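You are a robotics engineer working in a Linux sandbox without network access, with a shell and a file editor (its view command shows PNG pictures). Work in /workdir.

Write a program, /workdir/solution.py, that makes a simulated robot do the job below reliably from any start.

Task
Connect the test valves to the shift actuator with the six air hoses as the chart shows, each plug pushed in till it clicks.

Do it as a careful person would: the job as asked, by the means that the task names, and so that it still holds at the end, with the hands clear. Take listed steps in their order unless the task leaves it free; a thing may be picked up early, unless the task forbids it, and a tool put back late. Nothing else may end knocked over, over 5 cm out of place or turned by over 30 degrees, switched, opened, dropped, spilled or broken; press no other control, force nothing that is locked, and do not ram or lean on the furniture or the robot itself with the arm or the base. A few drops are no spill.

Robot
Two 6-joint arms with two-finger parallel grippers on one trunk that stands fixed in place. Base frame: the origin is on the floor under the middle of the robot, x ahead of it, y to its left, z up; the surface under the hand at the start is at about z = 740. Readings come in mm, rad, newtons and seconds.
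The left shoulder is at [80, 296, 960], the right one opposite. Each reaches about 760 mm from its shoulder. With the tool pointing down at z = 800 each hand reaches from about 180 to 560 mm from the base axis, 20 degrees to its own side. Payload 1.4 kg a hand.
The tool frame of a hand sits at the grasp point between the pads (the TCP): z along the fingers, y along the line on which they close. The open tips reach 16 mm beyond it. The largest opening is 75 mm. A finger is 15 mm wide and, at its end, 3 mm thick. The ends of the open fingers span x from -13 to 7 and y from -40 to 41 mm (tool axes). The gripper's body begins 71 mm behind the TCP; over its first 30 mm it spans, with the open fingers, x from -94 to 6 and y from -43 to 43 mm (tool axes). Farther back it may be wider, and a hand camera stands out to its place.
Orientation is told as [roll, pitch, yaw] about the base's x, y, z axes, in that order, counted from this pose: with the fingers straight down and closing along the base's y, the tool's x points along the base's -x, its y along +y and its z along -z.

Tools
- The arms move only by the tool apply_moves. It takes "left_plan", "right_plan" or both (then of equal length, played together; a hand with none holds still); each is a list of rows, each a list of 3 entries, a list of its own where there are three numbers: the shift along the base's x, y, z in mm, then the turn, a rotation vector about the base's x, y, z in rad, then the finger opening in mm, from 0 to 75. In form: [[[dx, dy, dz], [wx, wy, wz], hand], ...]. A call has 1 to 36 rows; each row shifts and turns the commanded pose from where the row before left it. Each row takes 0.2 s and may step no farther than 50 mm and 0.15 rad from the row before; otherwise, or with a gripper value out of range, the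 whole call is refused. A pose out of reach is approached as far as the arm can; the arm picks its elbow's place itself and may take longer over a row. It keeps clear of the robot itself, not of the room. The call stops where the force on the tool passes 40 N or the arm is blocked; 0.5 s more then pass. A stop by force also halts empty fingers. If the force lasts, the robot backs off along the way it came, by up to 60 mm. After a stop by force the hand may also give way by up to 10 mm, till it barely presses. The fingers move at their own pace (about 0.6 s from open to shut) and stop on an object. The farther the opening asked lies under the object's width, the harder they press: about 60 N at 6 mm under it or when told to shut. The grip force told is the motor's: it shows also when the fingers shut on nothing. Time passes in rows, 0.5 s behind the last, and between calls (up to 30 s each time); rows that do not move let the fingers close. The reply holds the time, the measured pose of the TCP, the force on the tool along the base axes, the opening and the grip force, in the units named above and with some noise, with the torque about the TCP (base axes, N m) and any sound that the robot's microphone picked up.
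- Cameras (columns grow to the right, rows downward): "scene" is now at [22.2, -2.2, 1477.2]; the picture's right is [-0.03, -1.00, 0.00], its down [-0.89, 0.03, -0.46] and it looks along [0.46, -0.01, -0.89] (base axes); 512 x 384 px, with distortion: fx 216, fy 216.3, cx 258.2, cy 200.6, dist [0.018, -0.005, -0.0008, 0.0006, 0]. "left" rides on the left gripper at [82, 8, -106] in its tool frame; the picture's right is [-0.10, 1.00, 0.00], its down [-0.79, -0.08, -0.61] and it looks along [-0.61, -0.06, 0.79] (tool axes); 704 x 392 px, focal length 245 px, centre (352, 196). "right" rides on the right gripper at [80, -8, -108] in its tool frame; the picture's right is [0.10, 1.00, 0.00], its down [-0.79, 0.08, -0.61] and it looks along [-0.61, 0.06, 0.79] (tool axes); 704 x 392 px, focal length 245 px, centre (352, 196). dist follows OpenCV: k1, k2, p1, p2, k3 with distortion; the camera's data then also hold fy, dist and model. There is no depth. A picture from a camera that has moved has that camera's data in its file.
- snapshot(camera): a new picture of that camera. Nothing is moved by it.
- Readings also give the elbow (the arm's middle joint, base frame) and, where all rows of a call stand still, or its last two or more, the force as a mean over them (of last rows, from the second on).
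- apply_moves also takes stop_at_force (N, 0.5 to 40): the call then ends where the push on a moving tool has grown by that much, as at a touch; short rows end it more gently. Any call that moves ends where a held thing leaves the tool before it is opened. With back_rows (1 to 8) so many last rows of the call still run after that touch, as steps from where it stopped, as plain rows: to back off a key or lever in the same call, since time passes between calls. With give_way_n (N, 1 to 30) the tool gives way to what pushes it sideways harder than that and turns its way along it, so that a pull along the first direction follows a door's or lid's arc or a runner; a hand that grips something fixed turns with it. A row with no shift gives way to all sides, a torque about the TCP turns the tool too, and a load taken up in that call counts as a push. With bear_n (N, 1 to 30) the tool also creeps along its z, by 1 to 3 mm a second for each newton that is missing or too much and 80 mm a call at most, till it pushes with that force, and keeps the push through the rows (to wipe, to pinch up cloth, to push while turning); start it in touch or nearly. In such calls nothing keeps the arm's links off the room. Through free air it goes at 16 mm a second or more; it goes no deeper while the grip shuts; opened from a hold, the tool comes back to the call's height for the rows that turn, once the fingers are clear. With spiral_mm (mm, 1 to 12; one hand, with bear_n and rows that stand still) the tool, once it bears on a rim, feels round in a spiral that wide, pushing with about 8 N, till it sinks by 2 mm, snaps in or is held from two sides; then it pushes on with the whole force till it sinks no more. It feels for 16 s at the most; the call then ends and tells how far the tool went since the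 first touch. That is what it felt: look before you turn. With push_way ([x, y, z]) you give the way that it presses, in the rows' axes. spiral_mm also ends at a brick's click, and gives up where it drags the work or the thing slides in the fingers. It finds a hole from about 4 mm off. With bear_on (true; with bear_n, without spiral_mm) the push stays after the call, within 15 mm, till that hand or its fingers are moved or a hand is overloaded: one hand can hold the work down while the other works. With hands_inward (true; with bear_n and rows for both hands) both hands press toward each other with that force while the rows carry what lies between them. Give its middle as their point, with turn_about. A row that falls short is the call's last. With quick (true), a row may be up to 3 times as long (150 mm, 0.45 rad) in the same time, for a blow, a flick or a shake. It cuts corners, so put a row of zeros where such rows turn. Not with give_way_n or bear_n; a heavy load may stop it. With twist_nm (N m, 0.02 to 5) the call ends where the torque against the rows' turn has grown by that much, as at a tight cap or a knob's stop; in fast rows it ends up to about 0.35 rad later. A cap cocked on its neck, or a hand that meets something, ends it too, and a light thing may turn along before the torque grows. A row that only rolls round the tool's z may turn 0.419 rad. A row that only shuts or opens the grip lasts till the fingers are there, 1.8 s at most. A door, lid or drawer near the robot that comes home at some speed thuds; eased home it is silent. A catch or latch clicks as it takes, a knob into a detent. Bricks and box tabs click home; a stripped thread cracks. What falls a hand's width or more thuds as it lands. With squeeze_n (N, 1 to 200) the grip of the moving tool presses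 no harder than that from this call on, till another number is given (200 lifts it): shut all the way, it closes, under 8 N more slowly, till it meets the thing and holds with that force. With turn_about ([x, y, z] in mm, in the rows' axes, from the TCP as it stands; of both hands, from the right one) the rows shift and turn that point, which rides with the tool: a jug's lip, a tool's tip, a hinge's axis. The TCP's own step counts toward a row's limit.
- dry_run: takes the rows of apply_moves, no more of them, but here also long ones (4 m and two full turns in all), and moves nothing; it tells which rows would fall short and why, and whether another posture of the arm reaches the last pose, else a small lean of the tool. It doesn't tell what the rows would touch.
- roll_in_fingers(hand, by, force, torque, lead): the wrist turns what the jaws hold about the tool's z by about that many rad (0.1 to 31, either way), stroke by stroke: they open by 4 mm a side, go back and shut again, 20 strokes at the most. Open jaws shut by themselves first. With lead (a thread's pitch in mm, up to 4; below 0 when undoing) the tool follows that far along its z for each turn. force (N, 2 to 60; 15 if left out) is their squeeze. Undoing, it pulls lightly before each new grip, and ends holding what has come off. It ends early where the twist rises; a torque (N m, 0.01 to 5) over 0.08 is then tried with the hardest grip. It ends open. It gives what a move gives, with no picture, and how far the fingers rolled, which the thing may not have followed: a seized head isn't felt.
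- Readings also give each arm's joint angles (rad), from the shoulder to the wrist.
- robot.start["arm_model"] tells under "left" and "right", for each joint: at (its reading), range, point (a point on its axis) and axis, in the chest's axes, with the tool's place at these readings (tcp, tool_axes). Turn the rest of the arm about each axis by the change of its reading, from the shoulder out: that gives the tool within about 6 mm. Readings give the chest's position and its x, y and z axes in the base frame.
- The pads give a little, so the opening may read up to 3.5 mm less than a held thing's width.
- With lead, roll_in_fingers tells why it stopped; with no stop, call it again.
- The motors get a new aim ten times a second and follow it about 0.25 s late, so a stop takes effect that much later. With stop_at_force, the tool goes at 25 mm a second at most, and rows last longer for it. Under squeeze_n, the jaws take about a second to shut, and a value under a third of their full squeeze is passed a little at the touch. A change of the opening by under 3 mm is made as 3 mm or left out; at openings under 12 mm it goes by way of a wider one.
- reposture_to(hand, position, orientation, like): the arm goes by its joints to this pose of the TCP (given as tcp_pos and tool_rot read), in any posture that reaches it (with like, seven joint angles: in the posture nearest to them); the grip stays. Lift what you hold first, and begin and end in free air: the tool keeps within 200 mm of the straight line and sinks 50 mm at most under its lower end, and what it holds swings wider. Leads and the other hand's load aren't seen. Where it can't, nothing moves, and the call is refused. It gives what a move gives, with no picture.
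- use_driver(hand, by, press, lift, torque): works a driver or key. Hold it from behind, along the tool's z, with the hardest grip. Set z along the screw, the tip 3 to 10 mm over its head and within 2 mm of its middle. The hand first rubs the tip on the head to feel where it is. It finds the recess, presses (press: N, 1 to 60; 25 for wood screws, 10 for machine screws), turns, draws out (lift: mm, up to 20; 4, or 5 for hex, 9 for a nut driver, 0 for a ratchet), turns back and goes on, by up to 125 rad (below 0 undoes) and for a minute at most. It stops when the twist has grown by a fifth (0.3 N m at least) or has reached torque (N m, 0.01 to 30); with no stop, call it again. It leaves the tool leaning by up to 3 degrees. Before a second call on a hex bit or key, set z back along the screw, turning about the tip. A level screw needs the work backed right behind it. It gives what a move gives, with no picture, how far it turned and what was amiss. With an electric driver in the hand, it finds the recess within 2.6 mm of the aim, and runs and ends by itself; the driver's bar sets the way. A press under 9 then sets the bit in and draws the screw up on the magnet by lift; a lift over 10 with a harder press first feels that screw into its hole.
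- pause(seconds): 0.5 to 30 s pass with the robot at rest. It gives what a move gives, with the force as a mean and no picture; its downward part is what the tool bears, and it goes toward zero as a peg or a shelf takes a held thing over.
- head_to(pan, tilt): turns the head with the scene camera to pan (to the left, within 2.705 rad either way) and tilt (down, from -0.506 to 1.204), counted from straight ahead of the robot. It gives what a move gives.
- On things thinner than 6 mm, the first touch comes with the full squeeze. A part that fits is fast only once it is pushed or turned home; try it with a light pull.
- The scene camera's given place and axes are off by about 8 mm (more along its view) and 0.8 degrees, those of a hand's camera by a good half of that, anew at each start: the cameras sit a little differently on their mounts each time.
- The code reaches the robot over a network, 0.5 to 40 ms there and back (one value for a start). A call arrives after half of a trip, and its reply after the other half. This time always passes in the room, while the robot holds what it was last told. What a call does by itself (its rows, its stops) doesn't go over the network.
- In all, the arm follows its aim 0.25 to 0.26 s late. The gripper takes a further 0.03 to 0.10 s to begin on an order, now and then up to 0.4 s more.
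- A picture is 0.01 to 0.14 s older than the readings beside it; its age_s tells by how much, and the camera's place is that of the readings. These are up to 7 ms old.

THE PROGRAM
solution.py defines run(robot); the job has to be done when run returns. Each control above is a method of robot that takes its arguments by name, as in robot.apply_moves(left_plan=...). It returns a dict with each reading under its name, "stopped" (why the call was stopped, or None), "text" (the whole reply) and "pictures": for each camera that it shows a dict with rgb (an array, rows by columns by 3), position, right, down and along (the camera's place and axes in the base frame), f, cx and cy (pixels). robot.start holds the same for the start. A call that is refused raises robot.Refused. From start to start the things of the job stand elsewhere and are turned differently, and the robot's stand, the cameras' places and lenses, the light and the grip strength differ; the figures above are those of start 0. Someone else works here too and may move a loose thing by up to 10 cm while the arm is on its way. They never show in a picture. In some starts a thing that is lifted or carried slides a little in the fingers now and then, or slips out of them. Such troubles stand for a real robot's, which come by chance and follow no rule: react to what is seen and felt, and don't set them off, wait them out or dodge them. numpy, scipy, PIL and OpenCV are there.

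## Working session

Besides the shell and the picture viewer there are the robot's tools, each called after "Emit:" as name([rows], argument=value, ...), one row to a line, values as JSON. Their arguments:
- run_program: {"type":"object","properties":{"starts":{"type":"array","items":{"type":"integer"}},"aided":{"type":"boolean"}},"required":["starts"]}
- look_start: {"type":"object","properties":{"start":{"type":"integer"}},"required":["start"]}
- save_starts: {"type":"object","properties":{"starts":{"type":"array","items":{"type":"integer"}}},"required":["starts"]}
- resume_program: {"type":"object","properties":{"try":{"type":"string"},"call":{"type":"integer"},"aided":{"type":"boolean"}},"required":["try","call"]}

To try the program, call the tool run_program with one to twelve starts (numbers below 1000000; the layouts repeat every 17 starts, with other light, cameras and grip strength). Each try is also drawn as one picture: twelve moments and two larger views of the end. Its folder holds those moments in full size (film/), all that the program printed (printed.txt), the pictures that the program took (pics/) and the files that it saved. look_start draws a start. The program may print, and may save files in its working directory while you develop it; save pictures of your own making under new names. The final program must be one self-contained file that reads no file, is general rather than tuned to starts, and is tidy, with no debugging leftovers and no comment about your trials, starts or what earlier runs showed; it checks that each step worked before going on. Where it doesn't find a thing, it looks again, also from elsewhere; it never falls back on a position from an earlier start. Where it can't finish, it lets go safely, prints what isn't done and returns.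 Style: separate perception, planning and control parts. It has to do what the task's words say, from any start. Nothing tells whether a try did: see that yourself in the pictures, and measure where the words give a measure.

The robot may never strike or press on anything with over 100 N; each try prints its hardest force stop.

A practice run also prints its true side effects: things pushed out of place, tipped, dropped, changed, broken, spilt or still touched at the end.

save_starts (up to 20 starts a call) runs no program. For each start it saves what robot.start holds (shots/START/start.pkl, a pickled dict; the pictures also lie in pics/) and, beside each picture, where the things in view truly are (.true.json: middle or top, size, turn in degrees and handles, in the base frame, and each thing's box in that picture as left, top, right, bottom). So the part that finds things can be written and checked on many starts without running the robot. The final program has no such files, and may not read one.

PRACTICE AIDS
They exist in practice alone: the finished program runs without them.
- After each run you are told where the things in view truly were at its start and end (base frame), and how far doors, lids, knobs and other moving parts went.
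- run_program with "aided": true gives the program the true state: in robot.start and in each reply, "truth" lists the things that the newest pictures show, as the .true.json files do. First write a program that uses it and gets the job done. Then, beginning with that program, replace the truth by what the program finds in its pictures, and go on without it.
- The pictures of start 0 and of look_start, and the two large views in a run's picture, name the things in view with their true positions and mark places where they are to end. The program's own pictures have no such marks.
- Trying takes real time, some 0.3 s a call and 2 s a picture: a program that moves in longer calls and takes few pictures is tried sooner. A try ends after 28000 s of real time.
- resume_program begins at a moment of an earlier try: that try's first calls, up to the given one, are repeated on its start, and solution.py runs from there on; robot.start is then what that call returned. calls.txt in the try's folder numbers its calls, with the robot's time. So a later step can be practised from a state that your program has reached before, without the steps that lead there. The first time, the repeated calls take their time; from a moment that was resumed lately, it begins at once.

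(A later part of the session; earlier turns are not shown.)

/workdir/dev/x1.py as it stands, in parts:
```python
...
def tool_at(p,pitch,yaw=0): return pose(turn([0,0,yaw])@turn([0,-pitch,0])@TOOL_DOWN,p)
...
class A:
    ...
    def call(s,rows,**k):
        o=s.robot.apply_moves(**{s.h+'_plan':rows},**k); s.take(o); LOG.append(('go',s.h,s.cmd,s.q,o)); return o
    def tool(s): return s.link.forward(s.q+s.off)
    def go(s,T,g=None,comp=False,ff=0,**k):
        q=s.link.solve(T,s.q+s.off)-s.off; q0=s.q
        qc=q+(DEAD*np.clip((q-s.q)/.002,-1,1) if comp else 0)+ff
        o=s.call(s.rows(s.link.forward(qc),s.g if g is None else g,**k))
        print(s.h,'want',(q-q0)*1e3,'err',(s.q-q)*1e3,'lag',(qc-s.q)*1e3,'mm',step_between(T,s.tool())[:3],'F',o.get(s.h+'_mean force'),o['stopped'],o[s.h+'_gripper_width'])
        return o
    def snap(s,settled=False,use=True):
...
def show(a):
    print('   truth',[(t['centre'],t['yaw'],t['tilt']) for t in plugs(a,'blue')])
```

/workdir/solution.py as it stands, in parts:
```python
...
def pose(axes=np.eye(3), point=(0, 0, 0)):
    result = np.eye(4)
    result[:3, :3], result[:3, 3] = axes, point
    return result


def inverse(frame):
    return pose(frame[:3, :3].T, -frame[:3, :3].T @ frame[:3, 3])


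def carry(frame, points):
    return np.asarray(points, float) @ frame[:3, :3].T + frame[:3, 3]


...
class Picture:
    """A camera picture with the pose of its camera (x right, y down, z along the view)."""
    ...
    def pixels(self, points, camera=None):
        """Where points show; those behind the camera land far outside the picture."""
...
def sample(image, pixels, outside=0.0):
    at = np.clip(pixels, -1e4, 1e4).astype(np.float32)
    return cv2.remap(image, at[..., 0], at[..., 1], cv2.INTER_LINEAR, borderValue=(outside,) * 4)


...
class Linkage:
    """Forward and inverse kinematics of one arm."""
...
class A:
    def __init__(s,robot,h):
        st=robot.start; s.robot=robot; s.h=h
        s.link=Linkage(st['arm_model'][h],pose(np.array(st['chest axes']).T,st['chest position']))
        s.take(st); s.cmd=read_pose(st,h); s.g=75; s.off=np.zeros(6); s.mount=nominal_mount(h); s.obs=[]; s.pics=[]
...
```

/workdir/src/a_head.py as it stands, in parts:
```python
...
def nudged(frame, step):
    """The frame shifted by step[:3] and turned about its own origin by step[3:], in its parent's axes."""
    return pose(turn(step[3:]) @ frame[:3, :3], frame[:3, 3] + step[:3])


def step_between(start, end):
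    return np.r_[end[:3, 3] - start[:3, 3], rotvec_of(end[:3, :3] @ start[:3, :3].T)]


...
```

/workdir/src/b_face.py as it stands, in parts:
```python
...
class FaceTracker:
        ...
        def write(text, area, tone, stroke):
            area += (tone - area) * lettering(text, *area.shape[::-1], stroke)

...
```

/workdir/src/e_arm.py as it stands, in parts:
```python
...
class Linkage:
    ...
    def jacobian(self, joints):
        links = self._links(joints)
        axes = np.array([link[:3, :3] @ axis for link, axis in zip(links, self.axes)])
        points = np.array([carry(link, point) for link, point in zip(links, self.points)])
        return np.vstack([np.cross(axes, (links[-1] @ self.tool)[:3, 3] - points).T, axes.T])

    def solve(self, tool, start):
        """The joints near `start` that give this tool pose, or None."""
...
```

View /workdir/v/a.png

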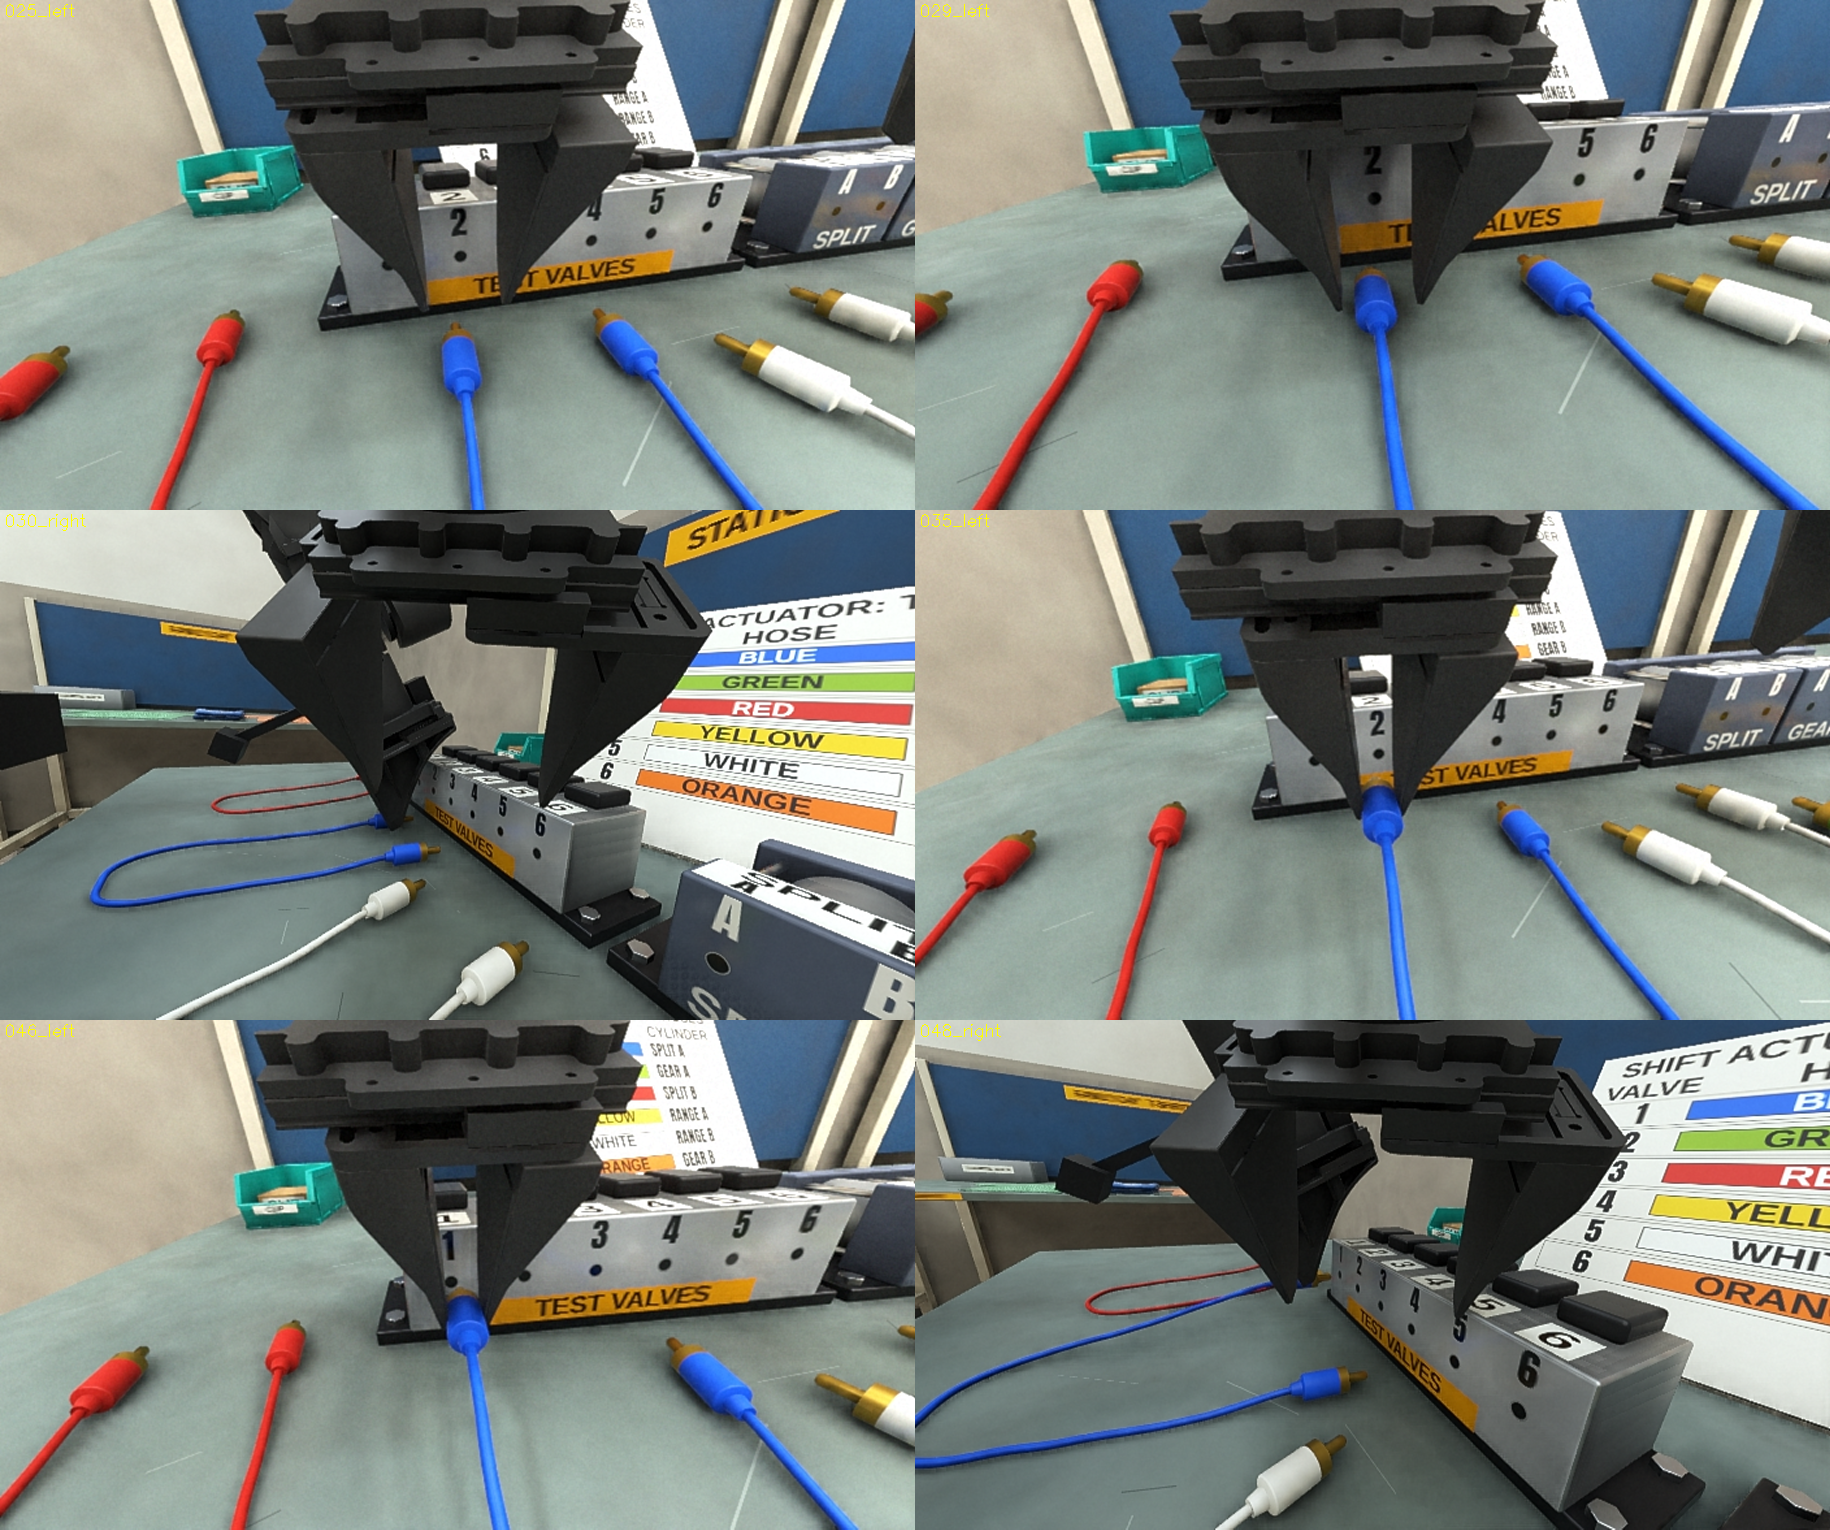

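View /workdir/v/b.png

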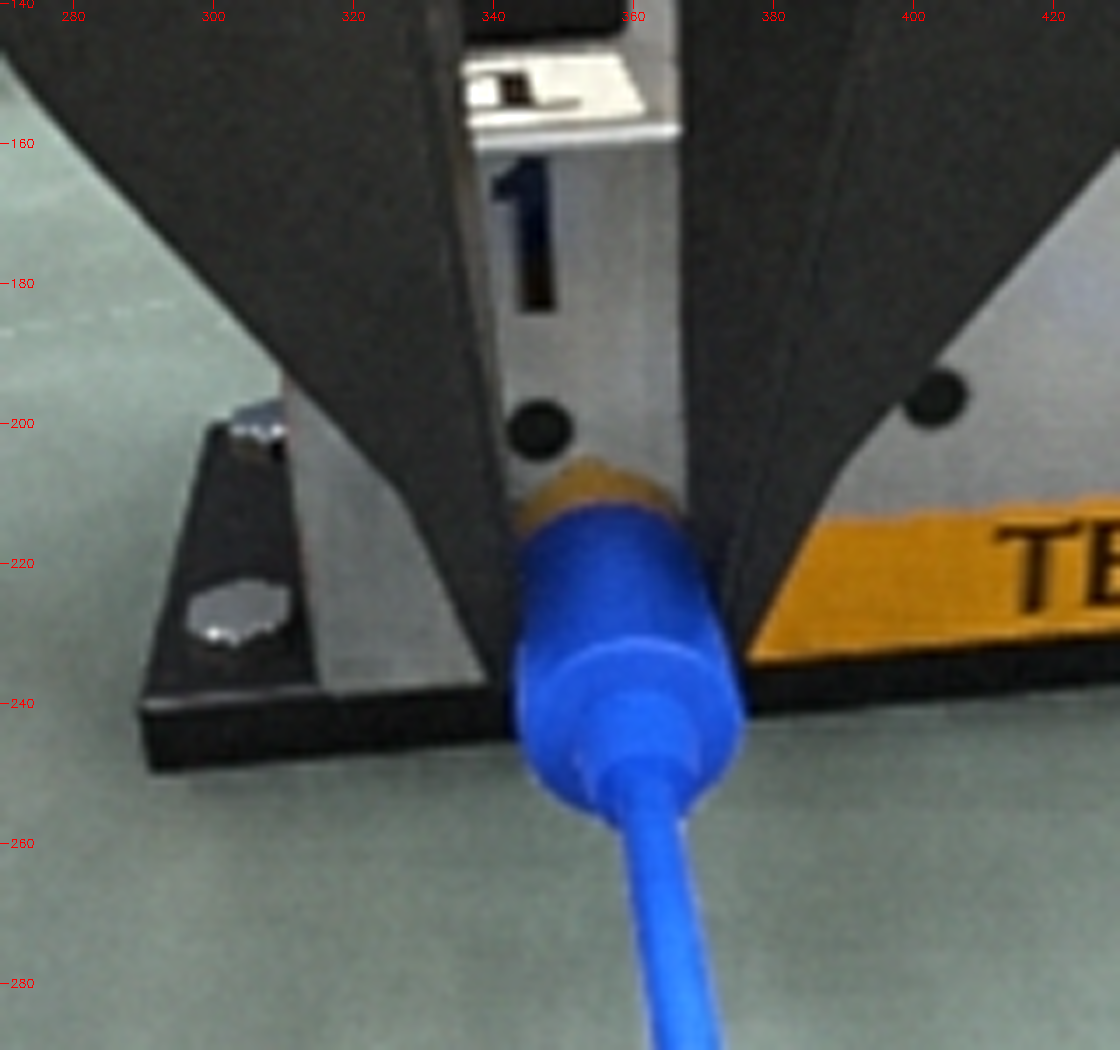

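```bash
cd /workdir; sed -n 36,41p runs/005_start0/calls.txt; python3 - <<'E'
import pickle,numpy as np
st,L=pickle.load(open('runs/005_start0/log.pkl','rb'))
s=f"MODEL={st['arm_model']!r}\nCMD=np.array({L[37][2].tolist()})\nOFF=np.array({L[38][4].tolist()})\nMOUNT=np.array({L[38][5].tolist()})\n"
print(L[37][:2],L[38][:2])
open('dev/x2s.py','w').write(s+'''
def resume(robot):
    robot.start['arm_model']=MODEL; a=A(robot,'left'); a.cmd=CMD; a.off=OFF; a.mount=MOUNT; a.g=0; return a
def brief(a):
    o=a.o; print('   t',o['time_s'],'tool',step_between(tool_at([0,0,0],.5),a.tool())*[1,1,1,57,57,57],'F',o['left_ft_force'],o.get('left_mean force'),o['left_ft_torque'],o['stopped'],[l for l in o['text'].split('\\n') if not l.startswith(('left','right','chest','head','time'))],[k for k in o if not k.startswith(('left','right','chest','head','time'))])
''')
E
cat > dev/x2b.py <<'E'
def run(robot):
    L=resume(robot); brief(L); Z=[[0,0,0],[0,0,0],0]
    L.call([Z]*5,bear_n=20,spiral_mm=5,push_way=[1,0,0]); brief(L); L.snap(True); show(L)
    L.call([Z]*3); brief(L)
    L.call([[[0,0,0],[0,0,0],30]]*3); brief(L); L.snap(True); show(L)
E
cat src/a_head.py src/b_face.py src/e_arm.py dev/x1.py dev/x2s.py dev/x2b.py > solution.py
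```

```text
36 40.1 s apply_moves
37 40.1 s snapshot
38 41.4 s apply_moves
39 41.4 s snapshot
40 43.1 s apply_moves
41 43.2 s snapshot
('go', 'left') ('snap', 'left')
```

Emit:
resume_program(try="runs/005_start0", call=38, aided=true)

```text
start 0: the program ran to its end; ended at 64 s after 5 calls; force stops 0; side effects: none; picture: runs/006_start0/film.png
truly, at the start (base frame, mm): blue air hose middle [344.0, 191.0, 743.0]; blue hose plug middle [475.0, 220.0, 748.0], turned -95.0 degrees; blue hose plug middle [468.0, 140.0, 748.0], turned -95.0 degrees; green air hose middle [303.0, -62.0, 744.0]; green hose plug middle [430.0, -28.0, 748.0], turned -95.0 degrees; green hose plug middle [429.0, -108.0, 748.0], turned -92.0 degrees; red air hose middle [388.0, 360.0, 743.0]; red hose plug middle [506.0, 423.0, 748.0], turned -79.0 degrees; red hose plug middle [521.0, 344.0, 748.0], turned -79.0 degrees; yellow air hose middle [332.0, -168.0, 743.0]; yellow hose plug middle [464.0, -149.0, 748.0], turned -99.0 degrees; yellow hose plug middle [451.0, -228.0, 748.0], turned -99.0 degrees; white air hose middle [327.0, 12.0, 744.0]; white hose plug middle [435.0, 89.0, 748.0], turned -71.0 degrees; white hose plug middle [460.0, 12.0, 748.0], turned -77.0 degrees; orange air hose middle [251.0, -400.0, 743.0]
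truly, at the end (base frame, mm): blue air hose middle [355.0, 207.0, 743.0]; blue hose plug middle [494.0, 250.0, 748.0], turned -90.0 degrees; blue hose plug middle [468.0, 140.0, 748.0], turned -95.0 degrees; green air hose middle [303.0, -62.0, 744.0]; green hose plug middle [430.0, -28.0, 748.0], turned -95.0 degrees; green hose plug middle [429.0, -108.0, 748.0], turned -92.0 degrees; red air hose middle [388.0, 360.0, 743.0]; red hose plug middle [506.0, 423.0, 748.0], turned -79.0 degrees; red hose plug middle [521.0, 344.0, 748.0], turned -79.0 degrees; yellow air hose middle [332.0, -168.0, 743.0]; yellow hose plug middle [464.0, -149.0, 748.0], turned -99.0 degrees; yellow hose plug middle [451.0, -228.0, 748.0], turned -99.0 degrees; white air hose middle [327.0, 12.0, 744.0]; white hose plug middle [435.0, 89.0, 748.0], turned -71.0 degrees; white hose plug middle [460.0, 12.0, 748.0], turned -77.0 degrees; orange air hose middle [251.0, -400.0, 743.0]
   t 41.4 tool [473.9 249.9 792.7  -0.   -0.3   0. ] F [-3.1, 0.7, 0.4] [-3.59, -0.01, 0.99] [0.01, 0.05, -0.02] None [] ['stopped', 'text', 'truth', 'pictures', 'arm_model']
   t 61.3 tool [489.5 244.6 788.2   1.7  12.3   1.3] F [-12.8, 4.6, 11.7] [-11.94, 1.1, 4.07] [-0.32, -0.46, -0.08] None ['the left tool went since the first touch: [1.7, -0.7, 7.5]'] ['stopped', 'text', 'the left tool went since the first touch', 'truth', 'pictures']
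  fix 2 13 [-0.9  1.2  2.9  0.3  0.3  0.4]
   truth [([494.0, 247.0, 775.0], -89.0, 77), ([468.0, 140.0, 748.0], -95.0, 90)]
   t 62.7 tool [489.5 244.7 788.2   1.7  12.3   1.3] F [-12.9, 4.9, 12.1] [-12.31, 4.49, 12.76] [-0.32, -0.47, -0.12] None [] ['stopped', 'text', 'truth', 'pictures']
   t 64.1 tool [489.2 248.7 788.5   2.7  12.3   1.7] F [-14.8, 6.2, 13.5] [-15.1, 5.86, 13.9] [-0.49, -0.75, -0.12] None [] ['stopped', 'text', 'truth', 'pictures']
  fix 5 12 [-0.9  1.3  2.9  0.4  0.3  0.5]
   truth [([494.0, 250.0, 748.0], -90.0, 90), ([468.0, 140.0, 748.0], -95.0, 90)]
```

```bash
cd /workdir; cat > dev/x2b.py <<'E'
K=np.array([80,80,80,10,10,10.])
def run(robot):
    L=resume(robot); Z=[[0,0,0],[0,0,0],0]
    T=L.tool(); T=nudged(T,np.r_[7,3,-2,0,0,0]); L.go(T,comp=True); L.snap(True); show(L)
    for dx,F in((4,0),(8,0),(12,0),(16,0),(16,3),(16,6),(16,9),(16,12),(16,16),(16,20),(16,25)):
        W=nudged(T,np.r_[dx,0,0,0,0,0]); q=L.link.solve(W,L.q+L.off)
        ff=L.link.jacobian(q)[0]*F/1000/K
        L.go(W,comp=True,ff=ff); brief(L)
        if dx<16 or F in(0,6,12,25): L.snap(True); show(L)
    L.go(W); brief(L); L.snap(True); show(L)
    L.call([[[0,0,0],[0,0,0],30]]*3); brief(L); L.snap(True); show(L)
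E
sed -i "s/,\[k for k in o if not.*//; s/o.get('left_mean force'),o\['left_ft_torque'\],o\['stopped'\],\(.*\)$/o['left_ft_torque'],\1)/" dev/x2s.py; sed -i "s/for t in plugs(a,'blue')\])/for t in plugs(a,'blue')][0])/; s/'want',(q-q0)\*1e3,//" dev/x1.py; tail -2 dev/x2s.py
cat src/a_head.py src/b_face.py src/e_arm.py dev/x1.py dev/x2s.py dev/x2b.py > solution.py; python3 -c "import solution"
```

```text
def brief(a):
    o=a.o; print('   t',o['time_s'],'tool',step_between(tool_at([0,0,0],.5),a.tool())*[1,1,1,57,57,57],'F',o['left_ft_force'],o['left_ft_torque'],[l for l in o['text'].split('\n') if not l.startswith(('left','right','chest','head','time'))])
```

Emit:
resume_program(try="runs/005_start0", call=38, aided=true)

```text
start 0: the program ran to its end; ended at 62 s after 24 calls; force stops 0; side effects: none; picture: runs/007_start0/film.png
truly, at the start (base frame, mm): blue air hose middle [344.0, 191.0, 743.0]; blue hose plug middle [475.0, 220.0, 748.0], turned -95.0 degrees; blue hose plug middle [468.0, 140.0, 748.0], turned -95.0 degrees; green air hose middle [303.0, -62.0, 744.0]; green hose plug middle [430.0, -28.0, 748.0], turned -95.0 degrees; green hose plug middle [429.0, -108.0, 748.0], turned -92.0 degrees; red air hose middle [388.0, 360.0, 743.0]; red hose plug middle [506.0, 423.0, 748.0], turned -79.0 degrees; red hose plug middle [521.0, 344.0, 748.0], turned -79.0 degrees; yellow air hose middle [332.0, -168.0, 743.0]; yellow hose plug middle [464.0, -149.0, 748.0], turned -99.0 degrees; yellow hose plug middle [451.0, -228.0, 748.0], turned -99.0 degrees; white air hose middle [327.0, 12.0, 744.0]; white hose plug middle [435.0, 89.0, 748.0], turned -71.0 degrees; white hose plug middle [460.0, 12.0, 748.0], turned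 -77.0 degrees; orange air hose middle [251.0, -400.0, 743.0]
truly, at the end (base frame, mm): blue air hose middle [334.0, 198.0, 743.0]; blue hose plug middle [454.0, 254.0, 748.0], turned -90.0 degrees; blue hose plug middle [468.0, 140.0, 748.0], turned -95.0 degrees; green air hose middle [303.0, -62.0, 744.0]; green hose plug middle [430.0, -28.0, 748.0], turned -95.0 degrees; green hose plug middle [429.0, -108.0, 748.0], turned -92.0 degrees; red air hose middle [388.0, 360.0, 743.0]; red hose plug middle [506.0, 423.0, 748.0], turned -79.0 degrees; red hose plug middle [521.0, 344.0, 748.0], turned -79.0 degrees; yellow air hose middle [332.0, -168.0, 743.0]; yellow hose plug middle [464.0, -149.0, 748.0], turned -99.0 degrees; yellow hose plug middle [451.0, -228.0, 748.0], turned -99.0 degrees; white air hose middle [327.0, 12.0, 744.0]; white hose plug middle [435.0, 89.0, 748.0], turned -71.0 degrees; white hose plug middle [460.0, 12.0, 748.0], turned -77.0 degrees; orange air hose middle [251.0, -400.0, 743.0]
rr [ 3.   0.2 10.1 22.1 -2.4  1.2] lag [ -11.5    5.5  -57.1 -174.2   24.7   -2. ] mm [-9.2 -0.6 -4.4] F [-12.76, -0.05, 1.08] None 14.7
   t 50.4 tool [487.7 252.3 786.2   0.    1.5  -0.1] F [-13.4, 1.1, 1.0] [-0.02, 0.02, -0.04] []
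  fix 13 14 [-2.1 -1.9  0.1 -0.1  0.2 -0.1]
   truth ([494.0, 249.0, 772.0], -91.0, 88)
left err [ 2.8 -2.   9.9 18.5 -1.3  1.5] lag [ -13.1  -19.1  -71.4 -239.6   28.8   -8.6] mm [-7.9 -0.5 -3.2] F [-13.57, -0.76, -1.21] None 14.7
   t 52.0 tool [489.  252.4 787.4   0.1   1.2  -0.1] F [-14.3, -0.7, -0.4] [0.02, 0.05, -0.01] []
left err [ 2.7 -0.7  9.5 15.7 -1.1  1.4] lag [ -14.8   -5.9  -85.6 -305.8   29.4  -10.5] mm [-7.3 -0.5 -3.4] F [-16.88, -0.45, 0.78] None 14.7
   t 53.1 tool [489.6 252.4 787.2   0.1   1.1  -0.1] F [-17.7, 0.7, 1.4] [-0.01, 0.09, 0.01] []
  fix 16 14 [-3.3 -1.8  0.  -0.1  0.6 -0.1]
   truth ([494.0, 249.0, 772.0], -91.0, 88)
left err [ 3.  -0.8  9.7 29.3 -4.5  0.7] lag [ -17.4  -25.9 -105.1 -411.4   38.5   -8.8] mm [-10.6  -0.8  -4.4] F [-20.52, -0.46, -0.25] stopped in row 4 (left hand): the arm was blocked; the commanded pose is now the measured one 14.7
   t 55.1 tool [486.3 252.1 786.2  -0.    1.9  -0.2] F [-0.2, 0.2, -0.3] [0.0, 0.02, 0.01] ['stops so far: 1', 'stopped in row 4 (left hand): the arm was blocked; the commanded pose is now the measured one']
left err [  1.2 -34.7  30.6  12.4   0.    2.5] lag [ -17.9   -0.1 -145.3 -486.6   46.6   -6.6] mm [-9.   0.5  5.1] F [2.77, -0.86, -2.49] None 14.7
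   t 56.5 tool [487.9 253.4 795.7  -0.    0.2   0.1] F [3.0, -0.5, -3.1] [0.03, 0.1, 0.01] ['stops so far: 1']
left err [  0.4 -87.9  65.9  -6.1  -2.5   0.3] lag [ -18.1   54.4 -204.8 -583.1   45.5  -12.2] mm [-10.    0.6  18.5] F [-0.53, -0.39, -3.73] None 14.7
   t 57.8 tool [487.  253.5 809.2  -0.3  -1.9  -0. ] F [-0.9, -1.0, -3.1] [-0.01, 0.09, 0.0] ['stops so far: 1']
  fix 20 14 [-2.6 -1.8 -0.9 -0.   0.3  0.1]
   truth ([494.0, 250.0, 794.0], -91.0, 91)
left err [ 10.1 119.5 -80.6 270.2  -6.8   0.8] lag [ -10.1 -119.5   80.6 -270.2    6.8   -0.8] mm [-55.4   1.5 -39. ] F [-3.68, 2.42, 31.17] None 14.7
   t 60.3 tool [441.6 254.4 751.7   1.8  17.2  -0.6] F [-3.7, 3.0, 31.4] [0.05, -0.38, 0.08] ['stops so far: 1']
  fix 22 12 [ 5.2 -0.7  8.1 -0.  -1.6  0.6]
   truth ([455.0, 254.0, 749.0], -91.0, 81)
   t 61.8 tool [440.7 256.6 748.    2.2  17.6  -0.7] F [-0.3, 3.3, 29.2] [-0.32, 0.0, -0.02] ['stops so far: 1']
  fix 24 11 [ 5.2 -0.7  7.4  0.  -1.7  0.6]
   truth ([454.0, 254.0, 748.0], -90.0, 90)
```

```bash
cd /workdir; head -24 runs/007_start0/printed.txt | cut -c1-200; ls runs/007_start0/pics | grep png | tr '\n' ' '
```

```text
left err [ 3.8 -0.3 -1.5  4.4  2.1 -0.9] lag [ -8.8  19.3 -16.5   9.6 -14.1 -11.1] mm [-0.5 -1.2  0.2] F [-4.1, -0.11, 0.56] None 14.7
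  fix 2 14 [-0.5 -2.1  0.4 -0.  -0.2  0.2]
   truth ([490.0, 249.0, 778.0], -91.0, 90)
left err [ 1.1 -3.1  0.9  1.8 -5.4 -0.8] lag [ -6.1  22.1 -18.9  12.2  -6.6  -0.7] mm [-0.4 -1.3  0.8] F [-4.35, -0.3, 1.28] None 14.7
   t 43.9 tool [484.5 251.6 791.5  -0.3  -0.3  -0.2] F [-4.8, 0.1, 0.4] [0.0, -0.02, -0.01] []
  fix 4 13 [-0.7 -2.3  0.3 -0.  -0.2  0.2]
   truth ([494.0, 248.0, 779.0], -91.0, 90)
left err [ 2.4 -1.4 -0.9 17.9  1.8  2.3] lag [ -7.4  20.4 -17.1  -3.9  10.2  -4.3] mm [-3.6 -0.4 -0.5] F [-4.42, -0.22, 1.14] None 14.7
   t 45.2 tool [485.3 252.5 790.1   0.1   0.6   0.1] F [-3.9, -0.8, 0.9] [-0.02, -0.11, -0.01] []
  fix 6 13 [-0.6 -2.1  0.4 -0.2 -0.1 -0. ]
   truth ([494.0, 249.0, 777.0], -91.0, 89)
left err [ 1.9  1.7  5.6 20.6 -6.9 -0.9] lag [ -6.9  17.3 -23.6 -34.6  -5.1 -11.1] mm [-7.4 -1.  -3.8] F [-5.89, -0.12, 1.54] None 14.7
   t 46.5 tool [485.5 251.9 786.9  -0.2   1.3  -0.3] F [-5.3, -0.1, 1.6] [0.0, -0.07, 0.09] []
  fix 8 14 [-0.6 -2.1  0.4  0.  -0.1  0. ]
   truth ([494.0, 249.0, 774.0], -91.0, 89)
left err [ 2.6 -0.1 14.9 21.6 -3.4  0.2] lag [ -7.6  19.1 -32.9 -35.6  15.4  -0.9] mm [-10.9  -0.4  -5.5] F [-7.43, -0.23, 1.61] None 14.7
   t 47.9 tool [486.  252.5 785.1   0.    1.8  -0.2] F [-7.4, -0.9, 1.6] [0.0, -0.05, -0.03] []
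  fix 10 14 [-0.9 -2.3  0.6 -0.1 -0.1 -0. ]
   truth ([494.0, 249.0, 772.0], -91.0, 88)
left err [ 2.7 -1.9 13.4 22.  -2.1  0.1] lag [  -9.5   -3.4  -45.9 -105.    19.2   -1.5] mm [-10.1  -0.3  -4.4] F [-8.15, -0.23, -0.82] None 14.7
   t 49.2 tool [486.8 252.6 786.2   0.1   1.6  -0.2] F [-9.1, 0.0, -0.7] [-0.01, -0.03, -0.02] []
left err [ 3.   0.2 10.1 22.1 -2.4  1.2] lag [ -11.5    5.5  -57.1 -174.2   24.7   -2. ] mm [-9.2 -0.6 -4.4] F [-12.76, -0.05, 1.08] None 14.7
   t 50.4 tool [487.7 252.3 786.2   0.    1.5  -0.1] F [-13.4, 1.1, 1.0] [-0.02, 0.02, -0.04] []
  fix 13 14 [-2.1 -1.9  0.1 -0.1  0.2 -0.1]
049_left.png 051_left.png 054_left.png 056_left.png 058_left.png 062_left.png 065_left.png 070_left.png 072_left.png 075_left.png 
```

```bash
cd /workdir; cat > dev/strip.py <<'E'
import sys,cv2,numpy as np
# strip.py out cols scale x0 y0 x1 y1 files...   (upright coordinates)
out=sys.argv[1]; cols,s,x0,y0,x1,y1=map(int,sys.argv[2:8]); ims=[]
for f in sys.argv[8:]:
    im=cv2.resize(cv2.imread(f)[::-1,::-1][y0:y1,x0:x1],None,fx=s,fy=s,interpolation=cv2.INTER_CUBIC); cv2.putText(im,f.split('/')[-1][:-4],(4,14),0,.5,(0,255,255),1); ims.append(im)
while len(ims)%cols: ims.append(ims[0]*0)
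cv2.imwrite(out,np.vstack([np.hstack(ims[i:i+cols]) for i in range(0,len(ims),cols)]))
E
P=runs/007_start0/pics; python3 dev/strip.py v/a.png 5 6 328 180 388 262 $P/0{49,51,54,56,58}_left.png
```

```text
(no output)
```

View /workdir/v/a.png

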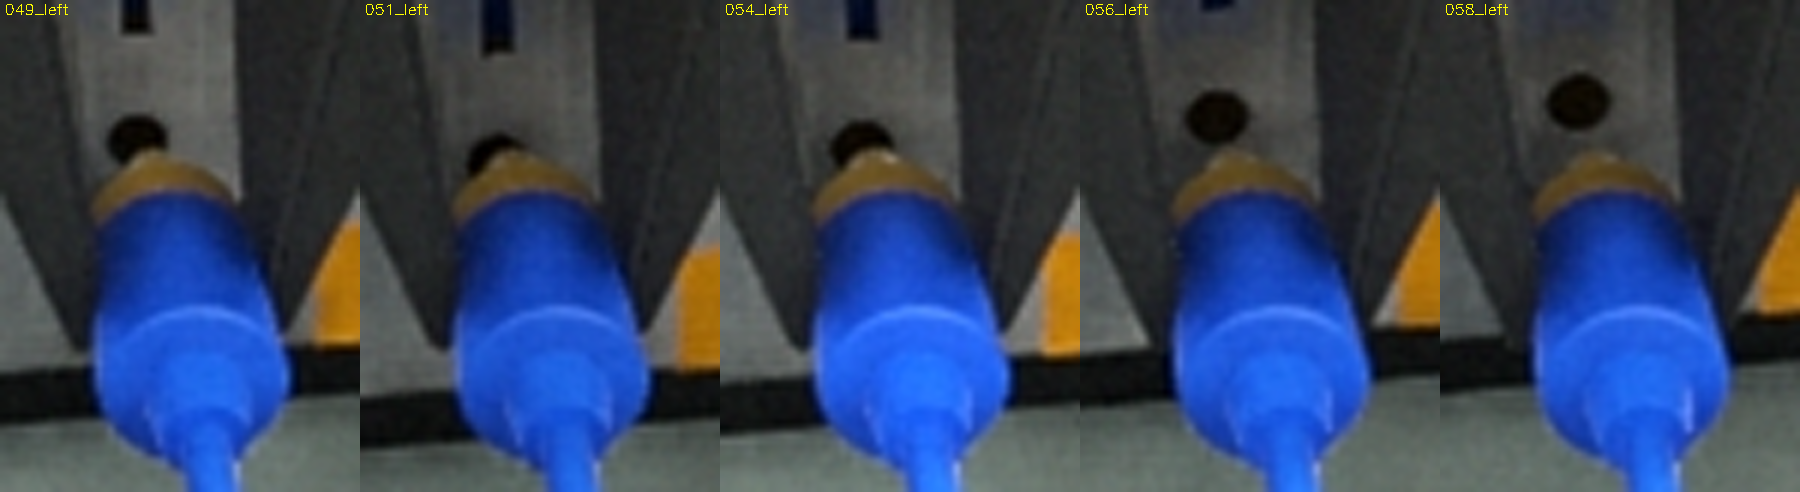

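```bash
cd /workdir; cat > dev/t4.py <<'E'
import sys; sys.path.insert(0,'.')
from solution import *
st,L=pickle.load(open('runs/005_start0/log.pkl','rb')); outs=[]
link=Linkage(st['arm_model']['left'],pose(np.array(st['chest axes']).T,st['chest position']))
for a,b,y in((23,24,-16),(38,40,-8)):
    l,r=L[a],L[b]; tool=l[6]@inverse(l[5]); p=Picture(r[2]['pictures']['right'])
    z,x=np.meshgrid(np.arange(-130,40,.2),np.arange(60,-110,-.2),indexing='ij')
    im=sample(p.rgb,p.pixels(carry(tool,np.dstack([x,x*0+y,z])),r[6]))[...,::-1]
    im=np.clip(255*(im/255.)**.6,0,255).astype('u1')
    for v in range(-120,41,20):
        cv2.line(im,(0,(v+130)*5),(850,(v+130)*5),(0,0,200)); cv2.putText(im,f'z{v}',(0,(v+130)*5),0,.45,(0,255,255))
        cv2.line(im,((60-v)*5,0),((60-v)*5,850),(0,0,200)); cv2.putText(im,f'x{v}',((60-v)*5,12),0,.45,(0,255,255))
    outs.append(im)
cv2.imwrite('v/a.png',np.hstack(outs))
E
python3 dev/t4.py
```

```text
(no output)
```

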